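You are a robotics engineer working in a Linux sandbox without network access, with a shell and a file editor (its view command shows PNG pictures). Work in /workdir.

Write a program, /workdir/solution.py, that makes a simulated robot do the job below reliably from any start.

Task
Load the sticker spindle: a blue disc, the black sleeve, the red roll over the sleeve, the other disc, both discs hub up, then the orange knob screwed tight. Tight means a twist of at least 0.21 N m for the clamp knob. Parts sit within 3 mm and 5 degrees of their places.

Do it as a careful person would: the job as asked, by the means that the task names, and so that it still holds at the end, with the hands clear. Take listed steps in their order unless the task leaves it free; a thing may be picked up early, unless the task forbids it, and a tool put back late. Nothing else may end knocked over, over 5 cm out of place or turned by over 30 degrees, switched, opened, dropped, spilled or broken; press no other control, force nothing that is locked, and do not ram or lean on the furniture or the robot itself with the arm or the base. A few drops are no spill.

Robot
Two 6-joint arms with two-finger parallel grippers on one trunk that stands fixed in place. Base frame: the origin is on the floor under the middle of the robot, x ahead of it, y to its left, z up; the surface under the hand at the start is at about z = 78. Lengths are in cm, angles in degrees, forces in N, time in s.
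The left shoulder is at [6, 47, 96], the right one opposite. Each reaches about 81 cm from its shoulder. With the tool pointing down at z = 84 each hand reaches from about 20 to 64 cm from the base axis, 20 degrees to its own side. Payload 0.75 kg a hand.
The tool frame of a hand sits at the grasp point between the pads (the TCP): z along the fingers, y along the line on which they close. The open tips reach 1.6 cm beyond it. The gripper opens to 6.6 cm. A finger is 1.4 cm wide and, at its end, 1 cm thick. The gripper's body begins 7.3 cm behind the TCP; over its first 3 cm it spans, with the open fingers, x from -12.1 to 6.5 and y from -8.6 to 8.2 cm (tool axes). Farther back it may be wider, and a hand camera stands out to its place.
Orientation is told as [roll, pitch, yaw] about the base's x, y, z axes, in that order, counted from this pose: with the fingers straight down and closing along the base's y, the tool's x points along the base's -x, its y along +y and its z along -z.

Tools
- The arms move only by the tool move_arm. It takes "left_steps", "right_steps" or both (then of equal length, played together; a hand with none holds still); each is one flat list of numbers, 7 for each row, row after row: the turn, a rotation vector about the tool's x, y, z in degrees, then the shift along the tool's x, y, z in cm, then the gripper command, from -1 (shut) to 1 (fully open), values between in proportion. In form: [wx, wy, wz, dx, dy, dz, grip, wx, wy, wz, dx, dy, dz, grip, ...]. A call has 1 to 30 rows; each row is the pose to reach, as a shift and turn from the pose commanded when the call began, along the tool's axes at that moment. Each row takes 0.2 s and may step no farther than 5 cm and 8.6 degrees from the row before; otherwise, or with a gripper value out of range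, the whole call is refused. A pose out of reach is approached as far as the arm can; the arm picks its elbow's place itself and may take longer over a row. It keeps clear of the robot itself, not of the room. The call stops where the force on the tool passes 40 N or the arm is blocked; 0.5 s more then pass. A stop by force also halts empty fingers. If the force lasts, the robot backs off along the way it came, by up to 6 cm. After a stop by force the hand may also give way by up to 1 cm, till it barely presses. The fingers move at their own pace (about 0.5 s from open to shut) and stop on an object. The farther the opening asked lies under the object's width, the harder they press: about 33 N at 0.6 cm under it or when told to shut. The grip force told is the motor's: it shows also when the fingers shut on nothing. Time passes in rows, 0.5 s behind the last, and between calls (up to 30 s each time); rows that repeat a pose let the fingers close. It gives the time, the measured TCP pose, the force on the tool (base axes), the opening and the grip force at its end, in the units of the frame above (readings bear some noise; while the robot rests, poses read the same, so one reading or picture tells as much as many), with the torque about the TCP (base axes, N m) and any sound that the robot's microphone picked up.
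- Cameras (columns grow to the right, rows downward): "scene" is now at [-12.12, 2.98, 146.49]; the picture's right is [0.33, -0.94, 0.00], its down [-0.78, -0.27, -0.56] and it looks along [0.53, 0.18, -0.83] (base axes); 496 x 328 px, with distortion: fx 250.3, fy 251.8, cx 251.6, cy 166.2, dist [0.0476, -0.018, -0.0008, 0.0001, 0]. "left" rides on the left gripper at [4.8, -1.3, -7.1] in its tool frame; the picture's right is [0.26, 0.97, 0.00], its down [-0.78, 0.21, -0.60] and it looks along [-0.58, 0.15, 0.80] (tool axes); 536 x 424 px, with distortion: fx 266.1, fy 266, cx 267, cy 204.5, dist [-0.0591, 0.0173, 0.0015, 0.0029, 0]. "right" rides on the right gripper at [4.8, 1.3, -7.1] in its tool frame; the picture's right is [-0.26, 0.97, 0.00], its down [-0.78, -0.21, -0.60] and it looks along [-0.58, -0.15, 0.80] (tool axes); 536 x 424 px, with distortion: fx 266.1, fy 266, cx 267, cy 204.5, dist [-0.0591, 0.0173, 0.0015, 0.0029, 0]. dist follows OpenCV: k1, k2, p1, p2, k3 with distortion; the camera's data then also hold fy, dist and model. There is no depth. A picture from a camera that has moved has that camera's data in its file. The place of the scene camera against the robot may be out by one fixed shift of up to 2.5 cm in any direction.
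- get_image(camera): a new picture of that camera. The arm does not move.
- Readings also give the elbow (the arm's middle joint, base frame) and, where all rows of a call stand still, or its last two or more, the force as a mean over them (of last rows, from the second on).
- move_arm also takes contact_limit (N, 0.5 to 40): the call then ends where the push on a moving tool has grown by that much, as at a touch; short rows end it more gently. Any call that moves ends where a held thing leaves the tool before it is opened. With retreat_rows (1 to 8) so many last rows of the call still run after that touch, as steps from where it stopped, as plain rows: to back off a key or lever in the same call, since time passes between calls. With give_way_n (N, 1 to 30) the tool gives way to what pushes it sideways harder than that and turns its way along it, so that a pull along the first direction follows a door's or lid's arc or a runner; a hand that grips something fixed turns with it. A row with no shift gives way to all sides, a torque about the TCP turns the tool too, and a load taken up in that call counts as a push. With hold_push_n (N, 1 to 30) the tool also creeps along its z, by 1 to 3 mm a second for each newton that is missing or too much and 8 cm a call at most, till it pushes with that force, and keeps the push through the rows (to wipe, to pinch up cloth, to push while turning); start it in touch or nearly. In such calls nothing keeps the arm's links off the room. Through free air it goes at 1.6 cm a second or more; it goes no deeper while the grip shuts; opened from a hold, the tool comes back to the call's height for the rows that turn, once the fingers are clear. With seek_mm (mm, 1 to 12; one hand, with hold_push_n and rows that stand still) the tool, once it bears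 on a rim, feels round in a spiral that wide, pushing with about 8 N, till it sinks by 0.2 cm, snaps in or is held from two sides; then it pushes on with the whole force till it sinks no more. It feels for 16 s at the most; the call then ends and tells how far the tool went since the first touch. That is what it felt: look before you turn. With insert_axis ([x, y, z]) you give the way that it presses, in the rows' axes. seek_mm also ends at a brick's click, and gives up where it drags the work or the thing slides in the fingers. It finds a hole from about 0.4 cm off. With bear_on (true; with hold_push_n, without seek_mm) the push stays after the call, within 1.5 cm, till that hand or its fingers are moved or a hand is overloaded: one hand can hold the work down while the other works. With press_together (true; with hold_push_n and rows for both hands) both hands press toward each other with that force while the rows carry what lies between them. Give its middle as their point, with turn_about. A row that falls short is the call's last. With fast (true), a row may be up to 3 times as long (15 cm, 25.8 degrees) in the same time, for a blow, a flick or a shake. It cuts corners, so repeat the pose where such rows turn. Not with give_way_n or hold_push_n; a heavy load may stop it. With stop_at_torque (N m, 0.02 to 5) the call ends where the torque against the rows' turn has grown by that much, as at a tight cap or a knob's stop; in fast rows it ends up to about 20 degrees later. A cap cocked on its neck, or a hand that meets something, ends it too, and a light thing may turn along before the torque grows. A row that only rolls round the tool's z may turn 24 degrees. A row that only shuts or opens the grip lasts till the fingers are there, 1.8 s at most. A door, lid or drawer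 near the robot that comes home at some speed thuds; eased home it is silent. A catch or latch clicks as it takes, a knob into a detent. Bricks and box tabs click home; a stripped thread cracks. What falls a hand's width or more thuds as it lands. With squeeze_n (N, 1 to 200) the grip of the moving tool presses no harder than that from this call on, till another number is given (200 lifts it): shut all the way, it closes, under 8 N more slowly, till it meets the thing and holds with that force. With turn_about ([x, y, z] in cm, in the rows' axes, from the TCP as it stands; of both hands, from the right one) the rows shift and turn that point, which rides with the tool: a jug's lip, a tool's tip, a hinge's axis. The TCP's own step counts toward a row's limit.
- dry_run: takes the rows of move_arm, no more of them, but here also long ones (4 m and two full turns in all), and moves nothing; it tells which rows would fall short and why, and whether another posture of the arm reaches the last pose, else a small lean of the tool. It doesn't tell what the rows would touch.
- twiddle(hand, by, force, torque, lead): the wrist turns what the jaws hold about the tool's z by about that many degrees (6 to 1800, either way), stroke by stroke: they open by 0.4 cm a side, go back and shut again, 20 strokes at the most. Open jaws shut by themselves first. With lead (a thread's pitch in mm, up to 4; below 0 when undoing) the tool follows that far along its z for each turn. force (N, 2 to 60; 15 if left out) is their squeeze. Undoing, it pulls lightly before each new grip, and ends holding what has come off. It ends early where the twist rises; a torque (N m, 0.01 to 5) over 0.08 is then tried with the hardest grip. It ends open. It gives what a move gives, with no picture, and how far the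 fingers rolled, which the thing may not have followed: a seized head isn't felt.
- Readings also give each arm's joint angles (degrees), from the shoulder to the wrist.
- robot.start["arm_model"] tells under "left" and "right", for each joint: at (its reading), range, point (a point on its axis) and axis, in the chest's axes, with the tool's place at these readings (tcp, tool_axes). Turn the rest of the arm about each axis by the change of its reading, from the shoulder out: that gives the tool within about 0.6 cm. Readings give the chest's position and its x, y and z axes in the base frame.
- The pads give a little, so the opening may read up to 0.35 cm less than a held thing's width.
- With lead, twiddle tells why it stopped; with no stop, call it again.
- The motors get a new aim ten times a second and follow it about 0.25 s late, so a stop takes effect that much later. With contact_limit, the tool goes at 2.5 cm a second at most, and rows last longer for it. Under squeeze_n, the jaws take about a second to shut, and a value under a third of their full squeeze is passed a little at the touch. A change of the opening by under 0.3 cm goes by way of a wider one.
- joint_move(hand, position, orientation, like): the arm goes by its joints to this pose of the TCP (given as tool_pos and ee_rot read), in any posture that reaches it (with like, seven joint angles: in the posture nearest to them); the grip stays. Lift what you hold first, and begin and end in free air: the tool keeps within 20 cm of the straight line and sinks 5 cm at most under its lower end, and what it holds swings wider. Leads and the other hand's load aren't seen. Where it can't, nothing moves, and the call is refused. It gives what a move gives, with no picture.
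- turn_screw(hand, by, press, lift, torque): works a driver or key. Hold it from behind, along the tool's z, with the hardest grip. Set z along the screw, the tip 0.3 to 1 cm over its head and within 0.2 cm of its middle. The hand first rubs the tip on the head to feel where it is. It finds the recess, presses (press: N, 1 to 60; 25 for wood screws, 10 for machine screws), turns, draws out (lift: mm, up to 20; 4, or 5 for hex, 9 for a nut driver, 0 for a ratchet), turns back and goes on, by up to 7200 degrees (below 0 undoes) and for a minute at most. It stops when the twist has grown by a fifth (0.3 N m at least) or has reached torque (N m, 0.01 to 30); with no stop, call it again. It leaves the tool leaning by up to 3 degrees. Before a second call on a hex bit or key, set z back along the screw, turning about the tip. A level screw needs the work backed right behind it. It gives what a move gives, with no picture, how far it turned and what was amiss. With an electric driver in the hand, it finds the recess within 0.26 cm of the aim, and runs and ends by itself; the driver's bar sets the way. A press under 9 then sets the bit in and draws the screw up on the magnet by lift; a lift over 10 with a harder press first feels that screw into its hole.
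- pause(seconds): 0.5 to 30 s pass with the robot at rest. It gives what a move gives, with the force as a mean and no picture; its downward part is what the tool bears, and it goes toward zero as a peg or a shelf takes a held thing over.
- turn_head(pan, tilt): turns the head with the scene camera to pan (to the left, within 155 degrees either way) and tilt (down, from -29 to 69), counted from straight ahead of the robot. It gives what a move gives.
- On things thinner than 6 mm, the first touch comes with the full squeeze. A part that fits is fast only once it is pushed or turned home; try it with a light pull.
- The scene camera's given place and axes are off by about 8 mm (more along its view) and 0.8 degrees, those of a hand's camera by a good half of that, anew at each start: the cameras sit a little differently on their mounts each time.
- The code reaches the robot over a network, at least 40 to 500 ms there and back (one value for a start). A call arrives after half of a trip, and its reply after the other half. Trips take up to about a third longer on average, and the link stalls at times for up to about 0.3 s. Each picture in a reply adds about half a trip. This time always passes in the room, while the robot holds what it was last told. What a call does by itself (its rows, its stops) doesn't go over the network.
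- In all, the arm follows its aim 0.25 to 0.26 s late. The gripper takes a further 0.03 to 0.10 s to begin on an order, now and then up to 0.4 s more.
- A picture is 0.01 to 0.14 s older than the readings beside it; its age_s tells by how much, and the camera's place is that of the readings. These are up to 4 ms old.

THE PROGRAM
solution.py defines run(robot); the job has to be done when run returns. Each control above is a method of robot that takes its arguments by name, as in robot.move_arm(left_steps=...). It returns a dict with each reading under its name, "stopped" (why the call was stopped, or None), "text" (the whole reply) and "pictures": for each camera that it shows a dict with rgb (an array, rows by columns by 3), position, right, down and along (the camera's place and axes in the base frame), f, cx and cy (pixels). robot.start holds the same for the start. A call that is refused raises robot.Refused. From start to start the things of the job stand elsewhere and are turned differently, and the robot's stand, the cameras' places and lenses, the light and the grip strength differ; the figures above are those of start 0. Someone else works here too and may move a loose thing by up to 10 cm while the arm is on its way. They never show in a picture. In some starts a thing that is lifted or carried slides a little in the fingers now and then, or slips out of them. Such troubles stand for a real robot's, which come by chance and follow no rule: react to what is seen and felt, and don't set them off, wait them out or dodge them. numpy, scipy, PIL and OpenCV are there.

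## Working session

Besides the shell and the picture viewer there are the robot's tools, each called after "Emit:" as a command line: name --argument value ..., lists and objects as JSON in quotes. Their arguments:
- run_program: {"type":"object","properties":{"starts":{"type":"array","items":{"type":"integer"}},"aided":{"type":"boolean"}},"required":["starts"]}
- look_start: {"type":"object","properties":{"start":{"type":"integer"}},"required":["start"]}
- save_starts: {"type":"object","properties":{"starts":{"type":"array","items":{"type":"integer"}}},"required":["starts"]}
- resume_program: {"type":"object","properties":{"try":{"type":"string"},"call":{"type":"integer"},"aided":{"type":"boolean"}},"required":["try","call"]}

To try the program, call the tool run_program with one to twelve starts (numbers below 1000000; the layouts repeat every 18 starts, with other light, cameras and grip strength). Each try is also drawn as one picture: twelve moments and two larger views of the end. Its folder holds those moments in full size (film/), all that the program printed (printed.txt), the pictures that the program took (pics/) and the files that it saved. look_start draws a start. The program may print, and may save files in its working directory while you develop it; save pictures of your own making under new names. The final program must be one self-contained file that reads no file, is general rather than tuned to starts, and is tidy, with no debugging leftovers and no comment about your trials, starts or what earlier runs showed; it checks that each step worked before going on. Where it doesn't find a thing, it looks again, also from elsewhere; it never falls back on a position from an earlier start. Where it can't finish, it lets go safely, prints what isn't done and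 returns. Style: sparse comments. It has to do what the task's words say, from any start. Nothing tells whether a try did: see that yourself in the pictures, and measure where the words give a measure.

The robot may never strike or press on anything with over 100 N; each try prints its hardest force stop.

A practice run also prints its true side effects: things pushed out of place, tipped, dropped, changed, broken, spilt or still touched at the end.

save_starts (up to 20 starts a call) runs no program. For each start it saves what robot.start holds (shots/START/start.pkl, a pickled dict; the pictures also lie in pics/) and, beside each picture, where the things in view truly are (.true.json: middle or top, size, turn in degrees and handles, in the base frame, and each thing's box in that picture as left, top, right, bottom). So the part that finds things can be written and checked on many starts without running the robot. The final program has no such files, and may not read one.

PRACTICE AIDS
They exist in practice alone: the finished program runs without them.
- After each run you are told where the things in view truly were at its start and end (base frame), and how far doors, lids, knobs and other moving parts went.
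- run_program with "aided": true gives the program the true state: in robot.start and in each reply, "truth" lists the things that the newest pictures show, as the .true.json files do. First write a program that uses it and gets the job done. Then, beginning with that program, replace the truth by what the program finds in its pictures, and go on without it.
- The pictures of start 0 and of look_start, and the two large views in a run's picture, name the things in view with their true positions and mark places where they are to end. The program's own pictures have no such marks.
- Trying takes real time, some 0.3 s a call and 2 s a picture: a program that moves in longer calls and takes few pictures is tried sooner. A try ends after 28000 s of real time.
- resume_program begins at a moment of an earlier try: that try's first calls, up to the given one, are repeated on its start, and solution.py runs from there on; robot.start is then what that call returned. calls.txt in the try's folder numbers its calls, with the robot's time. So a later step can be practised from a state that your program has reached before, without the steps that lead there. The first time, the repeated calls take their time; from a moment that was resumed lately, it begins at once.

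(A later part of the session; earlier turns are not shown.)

Emit:
run_program --starts '[19,20,21,22,23,24,25,26,27,28]'

```text
start 19: the program ran to its end; ended at 200 s after 160 calls; force stops 0; side effects: none; picture: runs/033_start19/film.png
truly, at the start (base frame, cm): guide disc middle [38.3, 13.4, 78.9], turned 74.0 degrees; core sleeve middle [32.6, -15.4, 80.2], turned -51.0 degrees; sticker roll middle [47.1, -24.4, 80.8], turned -126.0 degrees; guide disc middle [51.5, 8.5, 78.9], turned -95.0 degrees; clamp knob middle [34.3, -10.1, 78.9], turned 71.0 degrees; parcel scale tare button middle [57.6, -25.0, 84.4], slid to -0.0 (shut 0.0, open 0.2)
truly, at the end (base frame, cm): guide disc middle [38.3, 13.4, 78.9], turned 74.0 degrees; core sleeve middle [42.2, -7.5, 83.4], turned -52.0 degrees; sticker roll middle [42.2, -7.6, 82.6], turned -126.0 degrees; guide disc middle [42.2, -7.5, 80.3], turned -107.0 degrees; clamp knob middle [34.3, -10.1, 78.9], turned 71.0 degrees; parcel scale tare button middle [57.6, -25.0, 84.4], slid to -0.0 (shut 0.0, open 0.2)
truly, parts that move: parcel scale tare button slides from 0 (shut) to 2 (open) mm: -0 at the start, -0 to -0 on the way, -0 at the end; mode dial turns from -40 (shut) to 40 (open) degrees: -40 at the start, -40 to -40 on the way, -40 at the end; undo key slides from 0 (shut) to 3 (open) mm: -0 at the start, -0 to -0 on the way, -0 at the end; print key slides from 0 (shut) to 3 (open) mm: -0 at the start, -0 to -0 on the way, -0 at the end; feed key slides from 0 (shut) to 3 (open) mm: -0 at the start, -0 to -0 on the way, -0 at the end
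Trying again: dropped for the test
Stopped: end of test
Not done: the disc is not fitted, the knob is not fitted, the knob is not tight

start 20: the program ran to its end; ended at 205 s after 144 calls; force stops 0; side effects: none; picture: runs/033_start20/film.png
truly, at the start (base frame, cm): guide disc middle [37.2, 18.2, 78.9], turned 151.0 degrees; core sleeve middle [52.5, 16.6, 80.2], turned 74.0 degrees; sticker roll middle [42.9, -6.5, 80.8], turned 164.0 degrees; guide disc middle [54.5, 26.9, 78.9], turned -105.0 degrees; clamp knob middle [39.3, 3.4, 78.9], turned -65.0 degrees; parcel scale tare button middle [62.6, -10.0, 84.4], slid to -0.0 (shut 0.0, open 0.2)
truly, at the end (base frame, cm): guide disc middle [47.2, 7.5, 80.3], turned 151.0 degrees; core sleeve middle [47.2, 7.5, 83.4], turned 74.0 degrees; sticker roll middle [47.3, 7.5, 82.6], turned -166.0 degrees; guide disc middle [54.5, 26.9, 78.9], turned -105.0 degrees; clamp knob middle [39.3, 3.4, 78.9], turned -65.0 degrees
truly, parts that move: parcel scale tare button slides from 0 (shut) to 2 (open) mm: -0 at the start, -0 to -0 on the way, -0 at the end; feed key slides from 0 (shut) to 3 (open) mm: -0 at the start, -0 to -0 on the way, -0 at the end
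Trying again: dropped for the test
Stopped: end of test
Not done: the disc is not fitted, the knob is not fitted, the knob is not tight

start 21: the program ran to its end; ended at 195 s after 137 calls; force stops 0; side effects: none; picture: runs/033_start21/film.png
truly, at the start (base frame, cm): guide disc middle [34.1, 11.9, 78.9], turned -85.0 degrees; core sleeve middle [51.3, 7.3, 80.2], turned 89.0 degrees; sticker roll middle [35.0, -16.0, 80.8], turned -152.0 degrees; guide disc middle [46.5, 15.8, 78.9], turned -167.0 degrees; clamp knob middle [27.0, -6.6, 78.9], turned 104.0 degrees; parcel scale tare button middle [52.6, -20.0, 84.4], slid to -0.0 (shut 0.0, open 0.2)
truly, at the end (base frame, cm): guide disc middle [37.2, -2.5, 80.3], turned -100.0 degrees; core sleeve middle [37.3, -2.5, 83.4], turned 67.0 degrees; sticker roll middle [37.3, -2.4, 82.6], turned -121.0 degrees; guide disc middle [46.5, 15.8, 78.9], turned -167.0 degrees; clamp knob middle [27.0, -6.6, 78.9], turned 104.0 degrees; parcel scale tare button middle [52.6, -20.0, 84.4], slid to -0.0 (shut 0.0, open 0.2)
truly, parts that move: parcel scale tare button slides from 0 (shut) to 2 (open) mm: -0 at the start, -0 to -0 on the way, -0 at the end; feed key slides from 0 (shut) to 3 (open) mm: -0 at the start, -0 to -0 on the way, -0 at the end; mode dial turns from -40 (shut) to 40 (open) degrees: -40 at the start, -40 to -40 on the way, -40 at the end; undo key slides from 0 (shut) to 3 (open) mm: -0 at the start, -0 to -0 on the way, -0 at the end; printer lid turns from 0 (shut) to 105 (open) degrees: -0 at the start, -0 to -0 on the way, -0 at the end; print key slides from 0 (shut) to 3 (open) mm: -0 at the start, -0 to -0 on the way, -0 at the end
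Trying again: dropped for the test
Stopped: end of test
Not done: the disc is not fitted, the knob is not fitted, the knob is not tight

start 22: the program ran to its end; ended at 280 s after 171 calls; force stops 0; side effects: none; picture: runs/033_start22/film.png
truly, at the start (base frame, cm): guide disc middle [39.8, 24.4, 78.9], turned -92.0 degrees; core sleeve middle [37.1, -13.0, 80.2], turned -135.0 degrees; sticker roll middle [28.2, -16.2, 80.8], turned -28.0 degrees; guide disc middle [40.1, 12.5, 78.9], turned 107.0 degrees; clamp knob middle [48.6, 4.7, 78.9], turned 121.0 degrees; parcel scale tare button middle [52.6, -20.0, 84.4], slid to -0.0 (shut 0.0, open 0.2); parcel scale middle [64.5, -14.0, 97.0], turned -90.0 degrees; rubber stamp middle [61.0, -41.0, 90.9], turned -80.0 degrees
truly, at the end (base frame, cm): guide disc middle [39.8, 24.4, 78.9], turned -92.0 degrees; core sleeve middle [37.2, -2.6, 83.4], turned -119.0 degrees; sticker roll middle [37.1, -2.5, 82.6], turned -28.0 degrees; guide disc middle [37.2, -2.6, 80.3], turned 105.0 degrees; clamp knob middle [48.6, 4.7, 78.9], turned 121.0 degrees; parcel scale tare button middle [52.6, -20.0, 84.4], slid to -0.0 (shut 0.0, open 0.2); rubber stamp middle [61.0, -41.0, 90.9], turned -80.0 degrees
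truly, parts that move: parcel scale tare button slides from 0 (shut) to 2 (open) mm: -0 at the start, -0 to -0 on the way, -0 at the end; feed key slides from 0 (shut) to 3 (open) mm: -0 at the start, -0 to -0 on the way, -0 at the end; printer lid turns from 0 (shut) to 105 (open) degrees: -0 at the start, -0 to -0 on the way, -0 at the end
Trying again: dropped for the test
Stopped: end of test
Not done: the disc is not fitted, the knob is not fitted, the knob is not tight

start 23: the program ran to its end; ended at 201 s after 143 calls; force stops 0; side effects: none; picture: runs/033_start23/film.png
truly, at the start (base frame, cm): guide disc middle [26.7, -9.3, 78.9], turned -38.0 degrees; core sleeve middle [44.4, -27.2, 80.2], turned 21.0 degrees; sticker roll middle [30.3, -24.3, 80.8], turned 146.0 degrees; guide disc middle [32.2, 15.1, 78.9], turned -163.0 degrees; clamp knob middle [45.5, -13.4, 78.9], turned -155.0 degrees; parcel scale tare button middle [52.6, -30.0, 84.4], slid to -0.0 (shut 0.0, open 0.2); rubber stamp middle [61.0, -51.0, 90.9], turned -80.0 degrees; parcel scale middle [64.5, -24.0, 97.0], turned -90.0 degrees
truly, at the end (base frame, cm): guide disc middle [37.3, -12.5, 80.3], turned -37.0 degrees; core sleeve middle [37.2, -12.5, 83.4], turned 21.0 degrees; sticker roll middle [37.3, -12.6, 82.6], turned 149.0 degrees; guide disc middle [32.2, 15.1, 78.9], turned -163.0 degrees; clamp knob middle [45.5, -13.4, 78.9], turned -155.0 degrees; parcel scale tare button middle [52.6, -30.0, 84.4], slid to -0.0 (shut 0.0, open 0.2)
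truly, parts that move: parcel scale tare button slides from 0 (shut) to 2 (open) mm: -0 at the start, -0 to -0 on the way, -0 at the end; feed key slides from 0 (shut) to 3 (open) mm: -0 at the start, -0 to -0 on the way, -0 at the end
Trying again: dropped for the test
Stopped: end of test
Not done: the disc is not fitted, the knob is not fitted, the knob is not tight

start 24: the program ran to its end; ended at 218 s after 140 calls; force stops 0; side effects: none; picture: runs/033_start24/film.png
truly, at the start (base frame, cm): guide disc middle [30.6, 25.7, 78.9], turned 117.0 degrees; core sleeve middle [45.5, -7.1, 80.2], turned 64.0 degrees; sticker roll middle [37.4, 0.9, 80.8], turned -75.0 degrees; guide disc middle [44.9, 25.3, 78.9], turned 13.0 degrees; clamp knob middle [29.1, 3.4, 78.9], turned -104.0 degrees; parcel scale tare button middle [52.6, -5.0, 84.4], slid to -0.0 (shut 0.0, open 0.2); rubber stamp middle [61.0, -26.0, 90.9], turned -80.0 degrees; parcel scale middle [64.5, 1.0, 97.0], turned -90.0 degrees
truly, at the end (base frame, cm): guide disc middle [37.2, 12.5, 80.3], turned 117.0 degrees; core sleeve middle [37.2, 12.5, 83.4], turned 66.0 degrees; sticker roll middle [37.3, 12.5, 82.6], turned -44.0 degrees; guide disc middle [44.9, 25.3, 78.9], turned 13.0 degrees; clamp knob middle [29.1, 3.4, 78.9], turned -104.0 degrees; rubber stamp middle [61.0, -26.0, 90.9], turned -80.0 degrees
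truly, parts that move: parcel scale tare button slides from 0 (shut) to 2 (open) mm: -0 at the start, -0 to -0 on the way, -0 at the end
Trying again: dropped for the test
Stopped: end of test
Not done: the disc is not fitted, the knob is not fitted, the knob is not tight

start 25: the program ran to its end; ended at 263 s after 155 calls; force stops 0; side effects: none; picture: runs/033_start25/film.png
truly, at the start (base frame, cm): guide disc middle [34.9, 5.0, 78.9], turned 94.0 degrees; core sleeve middle [34.1, -6.7, 80.2], turned -99.0 degrees; sticker roll middle [39.0, -24.3, 80.8], turned -37.0 degrees; guide disc middle [50.5, 10.1, 78.9], turned -58.0 degrees; clamp knob middle [50.2, -9.3, 78.9], turned 38.0 degrees; parcel scale tare button middle [57.6, -25.0, 84.4], slid to -0.0 (shut 0.0, open 0.2)
truly, at the end (base frame, cm): guide disc middle [42.2, -7.5, 80.3], turned 80.0 degrees; core sleeve middle [42.2, -7.5, 83.4], turned -59.0 degrees; sticker roll middle [42.2, -7.6, 82.6], turned 1.0 degrees; guide disc middle [50.5, 10.1, 78.9], turned -58.0 degrees; clamp knob middle [50.2, -9.3, 78.9], turned 38.0 degrees; parcel scale tare button middle [57.6, -25.0, 84.4], slid to -0.0 (shut 0.0, open 0.2)
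truly, parts that move: parcel scale tare button slides from 0 (shut) to 2 (open) mm: -0 at the start, -0 to -0 on the way, -0 at the end; feed key slides from 0 (shut) to 3 (open) mm: -0 at the start, -0 to -0 on the way, -0 at the end; printer lid turns from 0 (shut) to 105 (open) degrees: -0 at the start, -0 to -0 on the way, -0 at the end; stapler arm turns from 0 (shut) to 9 (open) degrees: -0 at the start, -0 to -0 on the way, -0 at the end
Trying again: there is no room to take the sleeve
Trying again: dropped for the test
Stopped: end of test
Not done: the disc is not fitted, the knob is not fitted, the knob is not tight

start 26: the program ran to its end; ended at 221 s after 161 calls; force stops 0; side effects: none; picture: runs/033_start26/film.png
truly, at the start (base frame, cm): guide disc middle [36.4, 13.2, 78.9], turned -159.0 degrees; core sleeve middle [48.6, -3.5, 80.2], turned 93.0 degrees; sticker roll middle [49.4, -20.9, 80.8], turned -94.0 degrees; guide disc middle [49.3, 7.0, 78.9], turned -127.0 degrees; clamp knob middle [36.3, -2.9, 78.9], turned -52.0 degrees; parcel scale tare button middle [57.6, -25.0, 84.4], slid to -0.0 (shut 0.0, open 0.2); parcel scale middle [69.5, -19.0, 97.0], turned -90.0 degrees; rubber stamp middle [66.0, -46.0, 90.9], turned -80.0 degrees
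truly, at the end (base frame, cm): guide disc middle [36.4, 13.2, 78.9], turned -159.0 degrees; core sleeve middle [42.2, -7.4, 83.4], turned 58.0 degrees; sticker roll middle [42.3, -7.4, 82.6], turned -62.0 degrees; guide disc middle [42.2, -7.5, 80.3], turned -137.0 degrees; clamp knob middle [36.3, -2.9, 78.9], turned -52.0 degrees; parcel scale tare button middle [57.6, -25.0, 84.4], slid to -0.0 (shut 0.0, open 0.2)
truly, parts that move: parcel scale tare button slides from 0 (shut) to 2 (open) mm: -0 at the start, -0 to -0 on the way, -0 at the end; mode dial turns from -40 (shut) to 40 (open) degrees: -40 at the start, -40 to -40 on the way, -40 at the end; feed key slides from 0 (shut) to 3 (open) mm: -0 at the start, -0 to -0 on the way, -0 at the end; undo key slides from 0 (shut) to 3 (open) mm: -0 at the start, -0 to -0 on the way, -0 at the end
Trying again: dropped for the test
Stopped: end of test
Not done: the disc is not fitted, the knob is not fitted, the knob is not tight

start 27: the program ran to its end; ended at 276 s after 159 calls; force stops 0; side effects: none; picture: runs/033_start27/film.png
truly, at the start (base frame, cm): guide disc middle [42.5, 18.4, 78.9], turned 27.0 degrees; core sleeve middle [39.9, -2.8, 80.2], turned 101.0 degrees; sticker roll middle [53.1, -4.8, 80.8], turned -95.0 degrees; guide disc middle [56.7, 20.0, 78.9], turned -5.0 degrees; clamp knob middle [38.8, -12.9, 78.9], turned 73.0 degrees; parcel scale tare button middle [62.6, -10.0, 84.4], slid to -0.0 (shut 0.0, open 0.2); rubber stamp middle [71.0, -31.0, 90.9], turned -80.0 degrees
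truly, at the end (base frame, cm): guide disc middle [47.2, 7.5, 80.3], turned 13.0 degrees; core sleeve middle [47.2, 7.5, 83.4], turned 119.0 degrees; sticker roll middle [47.2, 7.6, 82.6], turned -91.0 degrees; guide disc middle [56.7, 20.0, 78.9], turned -5.0 degrees; clamp knob middle [38.8, -12.9, 78.9], turned 73.0 degrees
truly, parts that move: parcel scale tare button slides from 0 (shut) to 2 (open) mm: -0 at the start, -0 to -0 on the way, -0 at the end
Trying again: dropped for the test
Stopped: end of test
Not done: the disc is not fitted, the knob is not fitted, the knob is not tight

start 28: the program ran to its end; ended at 250 s after 181 calls; force stops 0; side effects: none; picture: runs/033_start28/film.png
truly, at the start (base frame, cm): guide disc middle [28.9, -4.4, 78.9], turned -10.0 degrees; core sleeve middle [45.3, -8.3, 80.2], turned 178.0 degrees; sticker roll middle [53.3, -5.4, 80.8], turned -26.0 degrees; guide disc middle [34.9, 13.1, 78.9], turned 91.0 degrees; clamp knob middle [31.7, -21.3, 78.9], turned -68.0 degrees; parcel scale tare button middle [52.6, -30.0, 84.4], slid to -0.0 (shut 0.0, open 0.2); parcel scale middle [64.5, -24.0, 97.0], turned -90.0 degrees
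truly, at the end (base frame, cm): guide disc middle [37.2, -12.5, 80.3], turned -4.0 degrees; core sleeve middle [37.2, -12.5, 83.4], turned -167.0 degrees; sticker roll middle [37.2, -12.5, 82.6], turned 60.0 degrees; guide disc middle [34.9, 13.1, 78.9], turned 91.0 degrees; clamp knob middle [31.7, -21.3, 78.9], turned -68.0 degrees; parcel scale tare button middle [52.6, -30.0, 84.4], slid to -0.0 (shut 0.0, open 0.2)
truly, parts that move: parcel scale tare button slides from 0 (shut) to 2 (open) mm: -0 at the start, -0 to -0 on the way, -0 at the end; feed key slides from 0 (shut) to 3 (open) mm: -0 at the start, -0 to -0 on the way, -0 at the end; mode dial turns from -40 (shut) to 40 (open) degrees: -40 at the start, -40 to -40 on the way, -40 at the end; undo key slides from 0 (shut) to 3 (open) mm: -0 at the start, -0 to -0 on the way, -0 at the end; printer lid turns from 0 (shut) to 105 (open) degrees: -0 at the start, -0 to -0 on the way, -0 at the end; print key slides from 0 (shut) to 3 (open) mm: -0 at the start, -0 to -0 on the way, -0 at the end
Trying again: the right arm was stopped on its way up
Trying again: dropped for the test
Stopped: end of test
Not done: the disc is not fitted, the knob is not fitted, the knob is not tight
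```

```bash
cd /workdir && cp dev/final_1.py solution.py; for d in $(ls -d runs/033_* | sort -V); do echo "== $d unwinds $(grep -c UNWIND $d/trace.txt)"; sed -n '/DROP/,$p' $d/trace.txt | grep -E "DROP|route|PRINT|AGAIN|passed its" | grep -v "Not done" | cut -c1-100 | head -14; done
```

```text
== runs/033_start19 unwinds 0
[114 148] DROP roll [  2.76 -17.48  10.67]
[115 150] PRINT Trying again: dropped for the test
[119 154] route roll 0.02 right [ 0. 45. 45.] None
[158 196] PRINT Stopped: end of test
== runs/033_start20 unwinds 0
[96 130] DROP roll [-0.81 -9.85 11.34]
[97 132] PRINT Trying again: dropped for the test
[101 141] route roll 1.72 left [ 24. -60. -45.] None
[142 200] PRINT Stopped: end of test
== runs/033_start21 unwinds 0
[93 135] DROP roll [ -3.23 -13.56  10.5 ]
[94 137] PRINT Trying again: dropped for the test
[98 141] route roll 0.00 right [ 0. 45. 60.] None
[135 190] PRINT Stopped: end of test
== runs/033_start22 unwinds 2
[125 217] DROP roll [-6.06 -9.16  9.06]
[126 218] PRINT Trying again: dropped for the test
[135 229] route roll 0.00 right [ 0. 60. 60.] None
[169 274] PRINT Stopped: end of test
== runs/033_start23 unwinds 0
[102 151] DROP roll [-5.97 -8.91 10.14]
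[103 152] PRINT Trying again: dropped for the test
[107 157] route roll 0.00 right [ 0. 45. 45.] None
[141 197] PRINT Stopped: end of test
== runs/033_start24 unwinds 0
[96 150] DROP roll [  1.9  -11.07   8.26]
[97 151] PRINT Trying again: dropped for the test
[101 156] route roll 0.00 left [  0. -60. -45.] None
[138 214] PRINT Stopped: end of test
== runs/033_start25 unwinds 0
[112 195] DROP roll [ -4.23 -14.37  10.23]
[113 196] PRINT Trying again: dropped for the test
[117 202] route roll 0.00 right [ 0. 30. 45.] None
[153 258] PRINT Stopped: end of test
== runs/033_start26 unwinds 2
[110 154] DROP roll [  1.02 -14.42  10.57]
[111 155] PRINT Trying again: dropped for the test
[120 164] route roll 0.00 right [ 0. 30. 45.] None
[159 216] PRINT Stopped: end of test
== runs/033_start27 unwinds 0
[109 184] DROP roll [  0.98 -10.85   9.67]
[110 185] PRINT Trying again: dropped for the test
[115 196] route roll 2.20 left [ 30. -45. -45.] None
[157 270] PRINT Stopped: end of test
== runs/033_start28 unwinds 0
[108 142] DROP roll [ 3.71 -2.52 12.8 ]
[109 144] PRINT Trying again: dropped for the test
[112 146] route roll 5.78 right [-123. -180.   15.] [42.    2.   78.07]
[137 193] route roll 0.36 right [12. 60. 45.] None
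[179 246] PRINT Stopped: end of test
```

```bash
cd /workdir && ls && ls dev runs | tail -80 && cat dev/final.py && cat dev/lint.py
```

```text
__pycache__
dev
pics
runs
shots
solution.py
src
src_v1
src_v2
src_v3
src_v4
src_v5
src_v6
start0
025_start79
025_start82
025_start84
026_start0
026_start11
026_start12
026_start13
026_start14
026_start16
026_start4
026_start6
026_start7
026_start8
027_start101
027_start102
027_start103
027_start104
027_start105
027_start106
027_start107
027_start108
027_start109
027_start110
027_start111
027_start112
028_start113
028_start114
028_start115
028_start116
028_start117
028_start118
028_start119
028_start120
028_start121
028_start122
028_start123
028_start124
029_start1
029_start10
029_start2
029_start3
029_start4
029_start5
029_start6
029_start7
029_start8
029_start9
030_start1
031_start1
031_start11
031_start12
031_start13
031_start14
031_start15
031_start16
031_start2
031_start3
031_start4
031_start6
031_start9
032_start10
032_start11
032_start12
032_start14
032_start17
032_start18
032_start3
032_start4
032_start7
032_start8
033_start19
033_start20
033_start21
033_start22
033_start23
033_start24
033_start25
033_start26
033_start27
033_start28
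import glob,re,py_compile
s=''.join(open(f).read() for f in sorted(glob.glob('/workdir/src/[a-f]_*.py')))
s=''.join(l for l in s.splitlines(True) if 'trace(' not in l)
for a,b in (("        stopped = arm.line(p, R, pace=pace, contact_limit=16)","        arm.line(p, R, pace=pace, contact_limit=16)"),
            ("        self.points, self.target, self.used = uv, target, used\n","")):
    assert s.count(a)==1,a
    s=s.replace(a,b)
open('/workdir/solution.py','w').write(s.rstrip('\n')+'\n')
py_compile.compile('/workdir/solution.py',doraise=True)
import ast,builtins,sys,symtable
src=open(sys.argv[1]).read(); t=symtable.symtable(src,'s','exec'); top={s.get_name() for s in t.get_symbols() if s.is_assigned() or s.is_imported() or s.is_namespace()}
used=set()
def walk(tb):
    for s in tb.get_symbols():
        if s.is_global() and s.is_referenced():
            used.add(s.get_name())
            if s.get_name() not in top and not hasattr(builtins,s.get_name()): print('undefined',s.get_name(),'in',tb.get_name())
        elif tb.get_type()=='function' and s.is_local() and not s.is_referenced() and s.get_name() not in ('_','self') and not any(s.get_name() in [x.get_name() for x in c.get_symbols()] for c in tb.get_children()): print('unused local',s.get_name(),'in',tb.get_name())
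    for c in tb.get_children(): walk(c)
walk(t); print('unused top',top-used)
tree=ast.parse(src); attrs={n.attr for n in ast.walk(tree) if isinstance(n,ast.Attribute) and isinstance(n.ctx,ast.Load)}
for c in [n for n in tree.body if isinstance(n,ast.ClassDef)]:
    for f in c.body:
        if isinstance(f,ast.FunctionDef) and f.name not in attrs and not f.name.startswith('__'): print('unused method',f.name)
stores={n.attr for n in ast.walk(tree) if isinstance(n,ast.Attribute) and isinstance(n.ctx,ast.Store)}
print('unused attrs',stores-attrs)
defs={n.name for n in ast.walk(tree) if isinstance(n,ast.FunctionDef)}
print('unknown self attrs',{n.attr for n in ast.walk(tree) if isinstance(n,ast.Attribute) and isinstance(n.value,ast.Name) and n.value.id in('self','arm','part','thing','fit','job','knob')}-stores-defs)
print('long lines',[i+1 for i,l in enumerate(src.split('\n')) if len(l)>120 and 'trace' not in l])
```

```bash
cd /workdir && grep -n -B25 -A25 "no room" runs/033_start25/trace.txt | cut -c1-220 | head -120; cat runs/033_start25/printed.txt | head -40
```

```text
47-[24 58] sleeve [ 68.75 -11.61  79.85] True
48-[24 58] roll [ 38.54 -25.22  78.22] True
49-[24 58] disc [50.63  9.19 78.22] True
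50-[24 58] knob [ 50.06 -10.38  78.22] True
51-[24 58] route disc 0.09 right [ 6. 60. 45.] None
52-[26 63] right spindle loose q 0.72 cover 0.56 [0.21 0.08 0.  ]
53-[26 63] right disc loose q 1.00 cover 1.00 [0.23 0.07 0.01]
54-[26 63] right disc loose q 1.00 cover 0.61 [0.23 0.03 0.05]
55-[28 67] right disc loose q 1.00 cover 0.90 [ 0.03  0.   -0.08]
56-[34 75] in hand disc q 0.99 cover 0.86 [ 0.65 -0.05  2.37] [0.22 0.06 0.01] [ 0.35 -0.4  -0.04] gap 4.4
57-[37 78] in hand disc q 0.86 cover 0.79 [ 0.66 -0.01  2.34] [ 0.   -0.01 -0.03] [ 0.33 -0.37 -0.04] gap 2.3
58-[39 82] in hand disc q 0.84 cover 0.79 [ 0.67 -0.01  2.34] [ 0. -0. -0.] [ 0.33 -0.38 -0.04] gap 2.3
59-[41 84] in hand disc q 0.86 cover 0.80 [ 0.66 -0.01  2.35] [-0.01 -0.01  0.01] [ 0.3  -0.38 -0.03] gap 2.3
60-[44 88] in hand disc q 0.87 cover 0.79 [ 0.66 -0.01  2.35] [-0. -0.  0.] [ 0.38 -0.41 -0.04] gap 2.3
61-[44 88]   hover [-0.05 -0.06 11.2 ]
62-[45 90]   lower 9.95 [ 0.18 -0.04 10.25] [1.5, 2.4, 3.4] None
63-[46 90] in hand disc q 0.85 cover 0.72 [ 0.65 -0.01  2.35] [-0.01 -0.    0.  ] [ 0.37 -0.4  -0.04] gap 2.3
64-[47 95]   lower 2.05 [-0.04  0.07  2.16] [0.6, 0.6, 3.2] None
65-[48 95] in hand disc q 0.76 cover 0.68 [ 0.65 -0.    2.33] [-0.01  0.   -0.02] [ 0.38  1.13 -0.04] gap 2.3
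66-[49 98]   lower 1.45 [-0.02  0.07  1.46] [6.6, 7.7, -0.3] None
67-[50 98] in hand disc q 0.78 cover 0.68 [ 0.66 -0.01  2.33] [ 0.01 -0.   -0.01] [-0.01 -0.13  0.  ] gap 2.3
68-[55 106] right disc fitted q 1.00 cover 0.96 [-0.    0.02  0.11]
69-[55 106] right disc loose q 1.00 cover 0.99 [0.02 0.01 0.02]
70-[55 106] right knob loose q 1.00 cover 1.00 [ 0.07 -0.   -0.05]
71-[55 106] seat disc [0.   0.   1.47]
72:[55 106] PRINT Trying again: there is no room to take the sleeve
73-[58 111] astray sleeve q 0.00 cover 0.00 [42.06 -8.46 81.3 ] [0. 0. 1.] gap 3.15 colour 0.00
74-[58 111] astray sleeve q 0.48 cover 1.00 [ 67.28 -10.56  79.76] [ 0.15  0.99 -0.09] gap 0.03 colour 0.72
75-[58 111] astray sleeve q 0.57 cover 1.00 [59.28  6.36 79.64] [ 0.19  0.97 -0.15] gap -0.34 colour 0.27
76-[58 111] astray sleeve q 0.58 cover 1.00 [59.28  6.36 79.64] [ 0.2   0.97 -0.15] gap -0.36 colour 0.27
77-[58 111] astray sleeve q 0.40 cover 1.00 [67.96 -6.76 79.37] [ 0.52  0.85 -0.04] gap -0.15 colour 0.37
78-[60 115] astray sleeve q 0.00 cover 0.00 [42.06 -8.46 81.3 ] [0. 0. 1.] gap 3.15 colour 0.00
79-[60 115] right disc loose q 1.00 cover 1.00 [-0.19  0.06  0.08]
80-[67 129] right disc fitted q 0.98 cover 0.96 [-0.01  0.06  0.01]
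81-[67 129] right sleeve lost q 1.00 cover 1.00 [ 2.41  3.51 -0.02]
82-[67 129]    surprise sleeve lost
83-[67 129] right roll loose q 0.94 cover 0.67 [ 0.11  0.03 -0.11]
84-[67 129] right disc loose q 1.00 cover 1.00 [0.02 0.02 0.01]
85-[67 129] right knob loose q 0.93 cover 0.75 [ 0.09  0.05 -0.03]
86-[67 129] route sleeve 0.14 right [ 0. 15. 45.] None
87-[69 132] right disc fitted q 0.99 cover 0.96 [-0.    0.06 -0.07]
88-[69 132] right sleeve loose q 1.00 cover 1.00 [-0.03  0.02  0.  ]
89-[69 132] right roll loose q 0.90 cover 0.89 [ 0.05 -0.01 -0.07]
90-[69 132] right disc loose q 1.00 cover 0.24 [0.03 0.01 0.01]
91-[69 132] right knob loose q 1.00 cover 0.77 [-0.    0.01 -0.02]
92-[71 136] right disc fitted q 0.89 cover 0.78 [-0.03  0.02 -0.02]
93-[71 136] right sleeve loose q 0.92 cover 1.00 [-0.01 -0.03  0.  ]
94-[71 136] right roll loose q 0.96 cover 0.27 [-0.01 -0.03 -0.04]
95-[71 136] right knob loose q 1.00 cover 0.76 [ 0.14 -0.09 -0.08]
96-[75 141] in hand sleeve q 0.86 cover 1.00 [0.33 0.06 3.12] [-0.02  0.05 -0.08] [ 0.24 -0.81 -0.  ] gap 4.4
97-[78 145] in hand sleeve q 0.98 cover 0.70 [0.31 0.01 3.12] [-0.02  0.01  0.  ] [ 0.02 -0.5   0.  ] gap 2.28
Trying again: there is no room to take the sleeve
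Trying again: dropped for the test
Stopped: end of test
Not done: the disc is not fitted, the knob is not fitted, the knob is not tight
```

```bash
cd /workdir && sed -n 1,50p runs/033_start25/trace.txt | cut -c1-200; ls runs/033_start25; cat runs/033_start25/*.json 2>/dev/null | head -40
```

```text
[6 12] right spindle loose q 0.96 cover 1.00 [1.48 2.07 0.31]
[6 12] right disc loose q 1.00 cover 0.82 [ 1.85  2.11 -0.17]
[6 12] right sleeve loose q 0.34 cover 1.00 [-2.87  0.62  0.17]
[6 12] right disc loose q 1.00 cover 1.00 [2.14 1.91 0.42]
[6 12] right knob loose q 0.97 cover 1.00 [ 1.98  1.76 -0.22]
[8 17] right spindle loose q 1.00 cover 1.00 [ 0.02 -0.01 -0.13]
[8 17] right disc loose q 1.00 cover 1.00 [ 0.02  0.09 -0.09]
[8 17] right disc loose q 1.00 cover 0.44 [ 0.04 -0.01  0.02]
[8 17] right knob loose q 1.00 cover 1.00 [ 0.06  0.04 -0.07]
[10 24] right spindle loose q 0.97 cover 1.00 [-0.24 -0.07  0.05]
[10 24] right roll loose q 0.89 cover 1.00 [ 0.15 -0.17 -0.04]
[10 24] right disc loose q 1.00 cover 0.84 [-0.18 -0.08 -0.04]
[10 24] right knob loose q 1.00 cover 1.00 [-0.2  -0.12 -0.06]
[12 28] right spindle loose q 0.97 cover 1.00 [-0.02 -0.04  0.08]
[12 28] right disc loose q 1.00 cover 0.82 [-0.02  0.   -0.07]
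[12 28] right disc loose q 1.00 cover 1.00 [ 0.05 -0.01  0.01]
[12 28] right knob loose q 1.00 cover 1.00 [ 0.04 -0.02 -0.04]
[15 36] left spindle loose q 0.92 cover 1.00 [ 1.27  1.27 -0.64]
[15 36] left sleeve loose q 0.33 cover 1.00 [-2.99 -0.6  -0.43]
[15 36] left roll loose q 0.88 cover 0.47 [-0.27  0.23  0.19]
[15 36] left disc loose q 1.00 cover 0.84 [0.04 0.   0.33]
[15 36] left knob loose q 1.00 cover 1.00 [ 0.01 -0.11 -0.06]
[17 40] left spindle loose q 0.74 cover 1.00 [0.14 0.05 0.01]
[17 40] left disc loose q 1.00 cover 0.65 [0.03 0.06 0.15]
[17 40] left sleeve loose q 0.19 cover 0.87 [-3.91 -0.93  0.26]
[17 40] left roll loose q 0.74 cover 0.73 [ 0.12  0.05 -0.05]
[17 40] left disc loose q 1.00 cover 0.81 [0.07 0.07 0.  ]
[17 40] left knob loose q 0.83 cover 0.50 [-0.53  0.26  0.55]
[19 45] left spindle loose q 0.80 cover 1.00 [ 0.05 -0.39 -0.22]
[19 45] left sleeve loose q 0.17 cover 1.00 [-1.71 -0.76 -0.06]
[19 45] left roll loose q 0.88 cover 0.97 [ 0.17 -0.15  0.07]
[19 45] left knob loose q 1.00 cover 1.00 [ 0.05 -0.14 -0.02]
[21 49] left spindle loose q 0.94 cover 1.00 [-0.    0.02 -0.09]
[21 49] left sleeve loose q 0.12 cover 1.00 [-3.38 -5.99  0.02]
[21 49] left disc loose q 1.00 cover 0.39 [-0.07  0.01  0.05]
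[21 49] left disc loose q 1.00 cover 0.39 [-0.07  0.01  0.06]
[21 49] left knob loose q 1.00 cover 1.00 [-0.05  0.04 -0.01]
[24 58] right sleeve lost q 0.22 cover 1.00 [4.77 4.2  0.02]
[24 58] astray sleeve q 0.53 cover 1.00 [69.37 -9.68 79.25] [-0.  1.  0.] gap -0.19 colour 0.74
[24 58] astray sleeve q 0.63 cover 0.70 [60.45  6.3  79.33] [-0.75  0.66  0.  ] gap -0.11 colour 0.31
[24 58] astray sleeve q 0.45 cover 1.00 [ 54.9  -13.73  79.54] [ 0.03  1.   -0.01] gap 0.05 colour 0.22
[24 58] astray sleeve q 0.71 cover 1.00 [ 69.08 -11.5   79.47] [ 0.14  0.99 -0.09] gap -0.38 colour 0.77
[24 58] right disc loose q 1.00 cover 1.00 [-0.07 -0.13 -0.02]
[24 58] right knob loose q 1.00 cover 0.53 [-0.08 -0.07  0.02]
[24 58] spindle [42.09 -8.41 78.22] True
[24 58] disc [34.95  4.2  78.22] True
[24 58] sleeve [ 68.75 -11.61  79.85] True
[24 58] roll [ 38.54 -25.22  78.22] True
[24 58] disc [50.63  9.19 78.22] True
[24 58] knob [ 50.06 -10.38  78.22] True
calls.txt
film
film.png
fits.pkl
log.pkl
pics
printed.txt
solution.py
trace.txt
```

```bash
cd /workdir && python dev/final.py && python dev/lint.py solution.py && wc solution.py && diff dev/final_1.py solution.py
```

```text
unused local .0 in genexpr
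unused local gap in block_corners
unused local side in block_corners
unused local r in wall
unused local heights in wall
unused local spread in search
unused local screens in search
unused local .0 in genexpr
unused local spot in resting_poses
unused local yaws in resting_poses
unused local eye in lambda
unused local grip in send
unused local between in swing
unused local .0 in genexpr
unused local .0 in genexpr
unused local .0 in genexpr
unused local .0 in genexpr
unused local but in standing
unused local .0 in genexpr
unused local .0 in genexpr
unused local .0 in genexpr
unused local .0 in genexpr
unused local .0 in genexpr
unused local .0 in genexpr
unused local .0 in genexpr
unused local .0 in genexpr
unused local .0 in genexpr
unused local .0 in genexpr
unused local .0 in genexpr
unused local cloud in stow
unused local opening in stow
unused top {'run'}
unused attrs set()
unknown self attrs set()
long lines []
 1653  9986 78337 solution.py
605a606
>         self.mishaps = []
690a692
>             self.aim, self.lead = self.q.copy(), np.zeros(6)
823c825
<     beyond = np.clip((pinch - low - .6 * abs(np.sin(lean))) / abs(np.cos(lean)), .2, .8)
---
>     beyond = np.clip((pinch - low - .6 * abs(np.sin(lean))) / abs(np.cos(lean)), .2, .8 if abs(lean) < 2 else .5)
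832a835,838
> def standing_tilts(kind):
>     return np.array([0, np.pi, -np.pi] if kind in ('sleeve', 'roll') else [0.])
> 
> 
835,836c841
<     ends = (0, np.pi, -np.pi) if kind in ('sleeve', 'roll') else (0,)
<     for rest in ends + (np.copysign(np.pi / 2, lean),):
---
>     for rest in (*standing_tilts(kind), *np.copysign([np.pi / 2, np.pi], lean)):
946c951
<     """The cost of a tool pose in the room that it leaves round the hand and in the joints."""
---
>     """The cost of a tool pose in the room that it leaves round the hand and in the joints, and in past failures."""
952c957,958
<     return 2 * max(2 - room, 0) ** 2 + .4 * max(10 - margin, 0) if margin > 4 else np.inf
---
>     failures = sum(norm(p - at) < 4 and norm(turn_vector(R.T @ axes)) < 25 * DEG for at, axes in arm.mishaps)
>     return 2 * max(2 - room, 0) ** 2 + .4 * max(10 - margin, 0) + failures ** 2 if margin > 4 else np.inf
970a977,978
> # the front of the plate that carries the arms
> PLATE = np.array([11.5, 0, 82]) + box((6, 1.5), (60, 1.5), (2, 2))
999c1007
<         return np.vstack([t.cloud() for t in self.standing(*but)] + [self.map.cloud(self.table)])
---
>         return np.vstack([t.cloud() for t in self.standing(*but)] + [self.map.cloud(self.table), PLATE])
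1083c1091
<             if fit.quality < .65 or fit.inner_quality < .35 or fit.cover < .45:
---
>             if fit.quality < (.88 if thing.toppled else .65) or fit.inner_quality < .35 or fit.cover < .45:
1101c1109
<         """Fits of a part in any pose: as last seen, wherever its colour shows, and on the spindle."""
---
>         """Fits of a part in any pose: as last seen, end for end, on the spindle, and wherever its colour shows."""
1104a1113,1114
>             far_end = part.foot + sum(SHAPES[kind]['solid'][0][1:]) * part.axes[:, 2]
>             yield fit_thing(view, kind, far_end, part.axes * [1, -1, -1], spread, screens=screens)
1261c1271
< RIGHTING_LEANS = np.array([57, -43, 137, -123, 147, -133, 90, -90]) * DEG
---
> RIGHTING_LEANS = np.array([57, -43, 137, -123, 147, -133, 90, -90, 180]) * DEG
1276c1286
<             least = 5 * np.sin(set_down_tilt(kind, lean)) ** 2 if toppled else 8 * lean ** 2
---
>             least = 2 * min((set_down_tilt(kind, lean) - standing_tilts(kind)) ** 2) if toppled else 8 * lean ** 2
1341a1352
>         planned = gripping(part.kind, part.foot, part.axes, lean, yaw)
1343a1355
>             arm.mishaps.append(planned)
1392a1405,1406
>         if not upright:
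>             arm.mishaps.append(arm.pose())
1582a1597
>         arm.mishaps.append(arm.pose())
```

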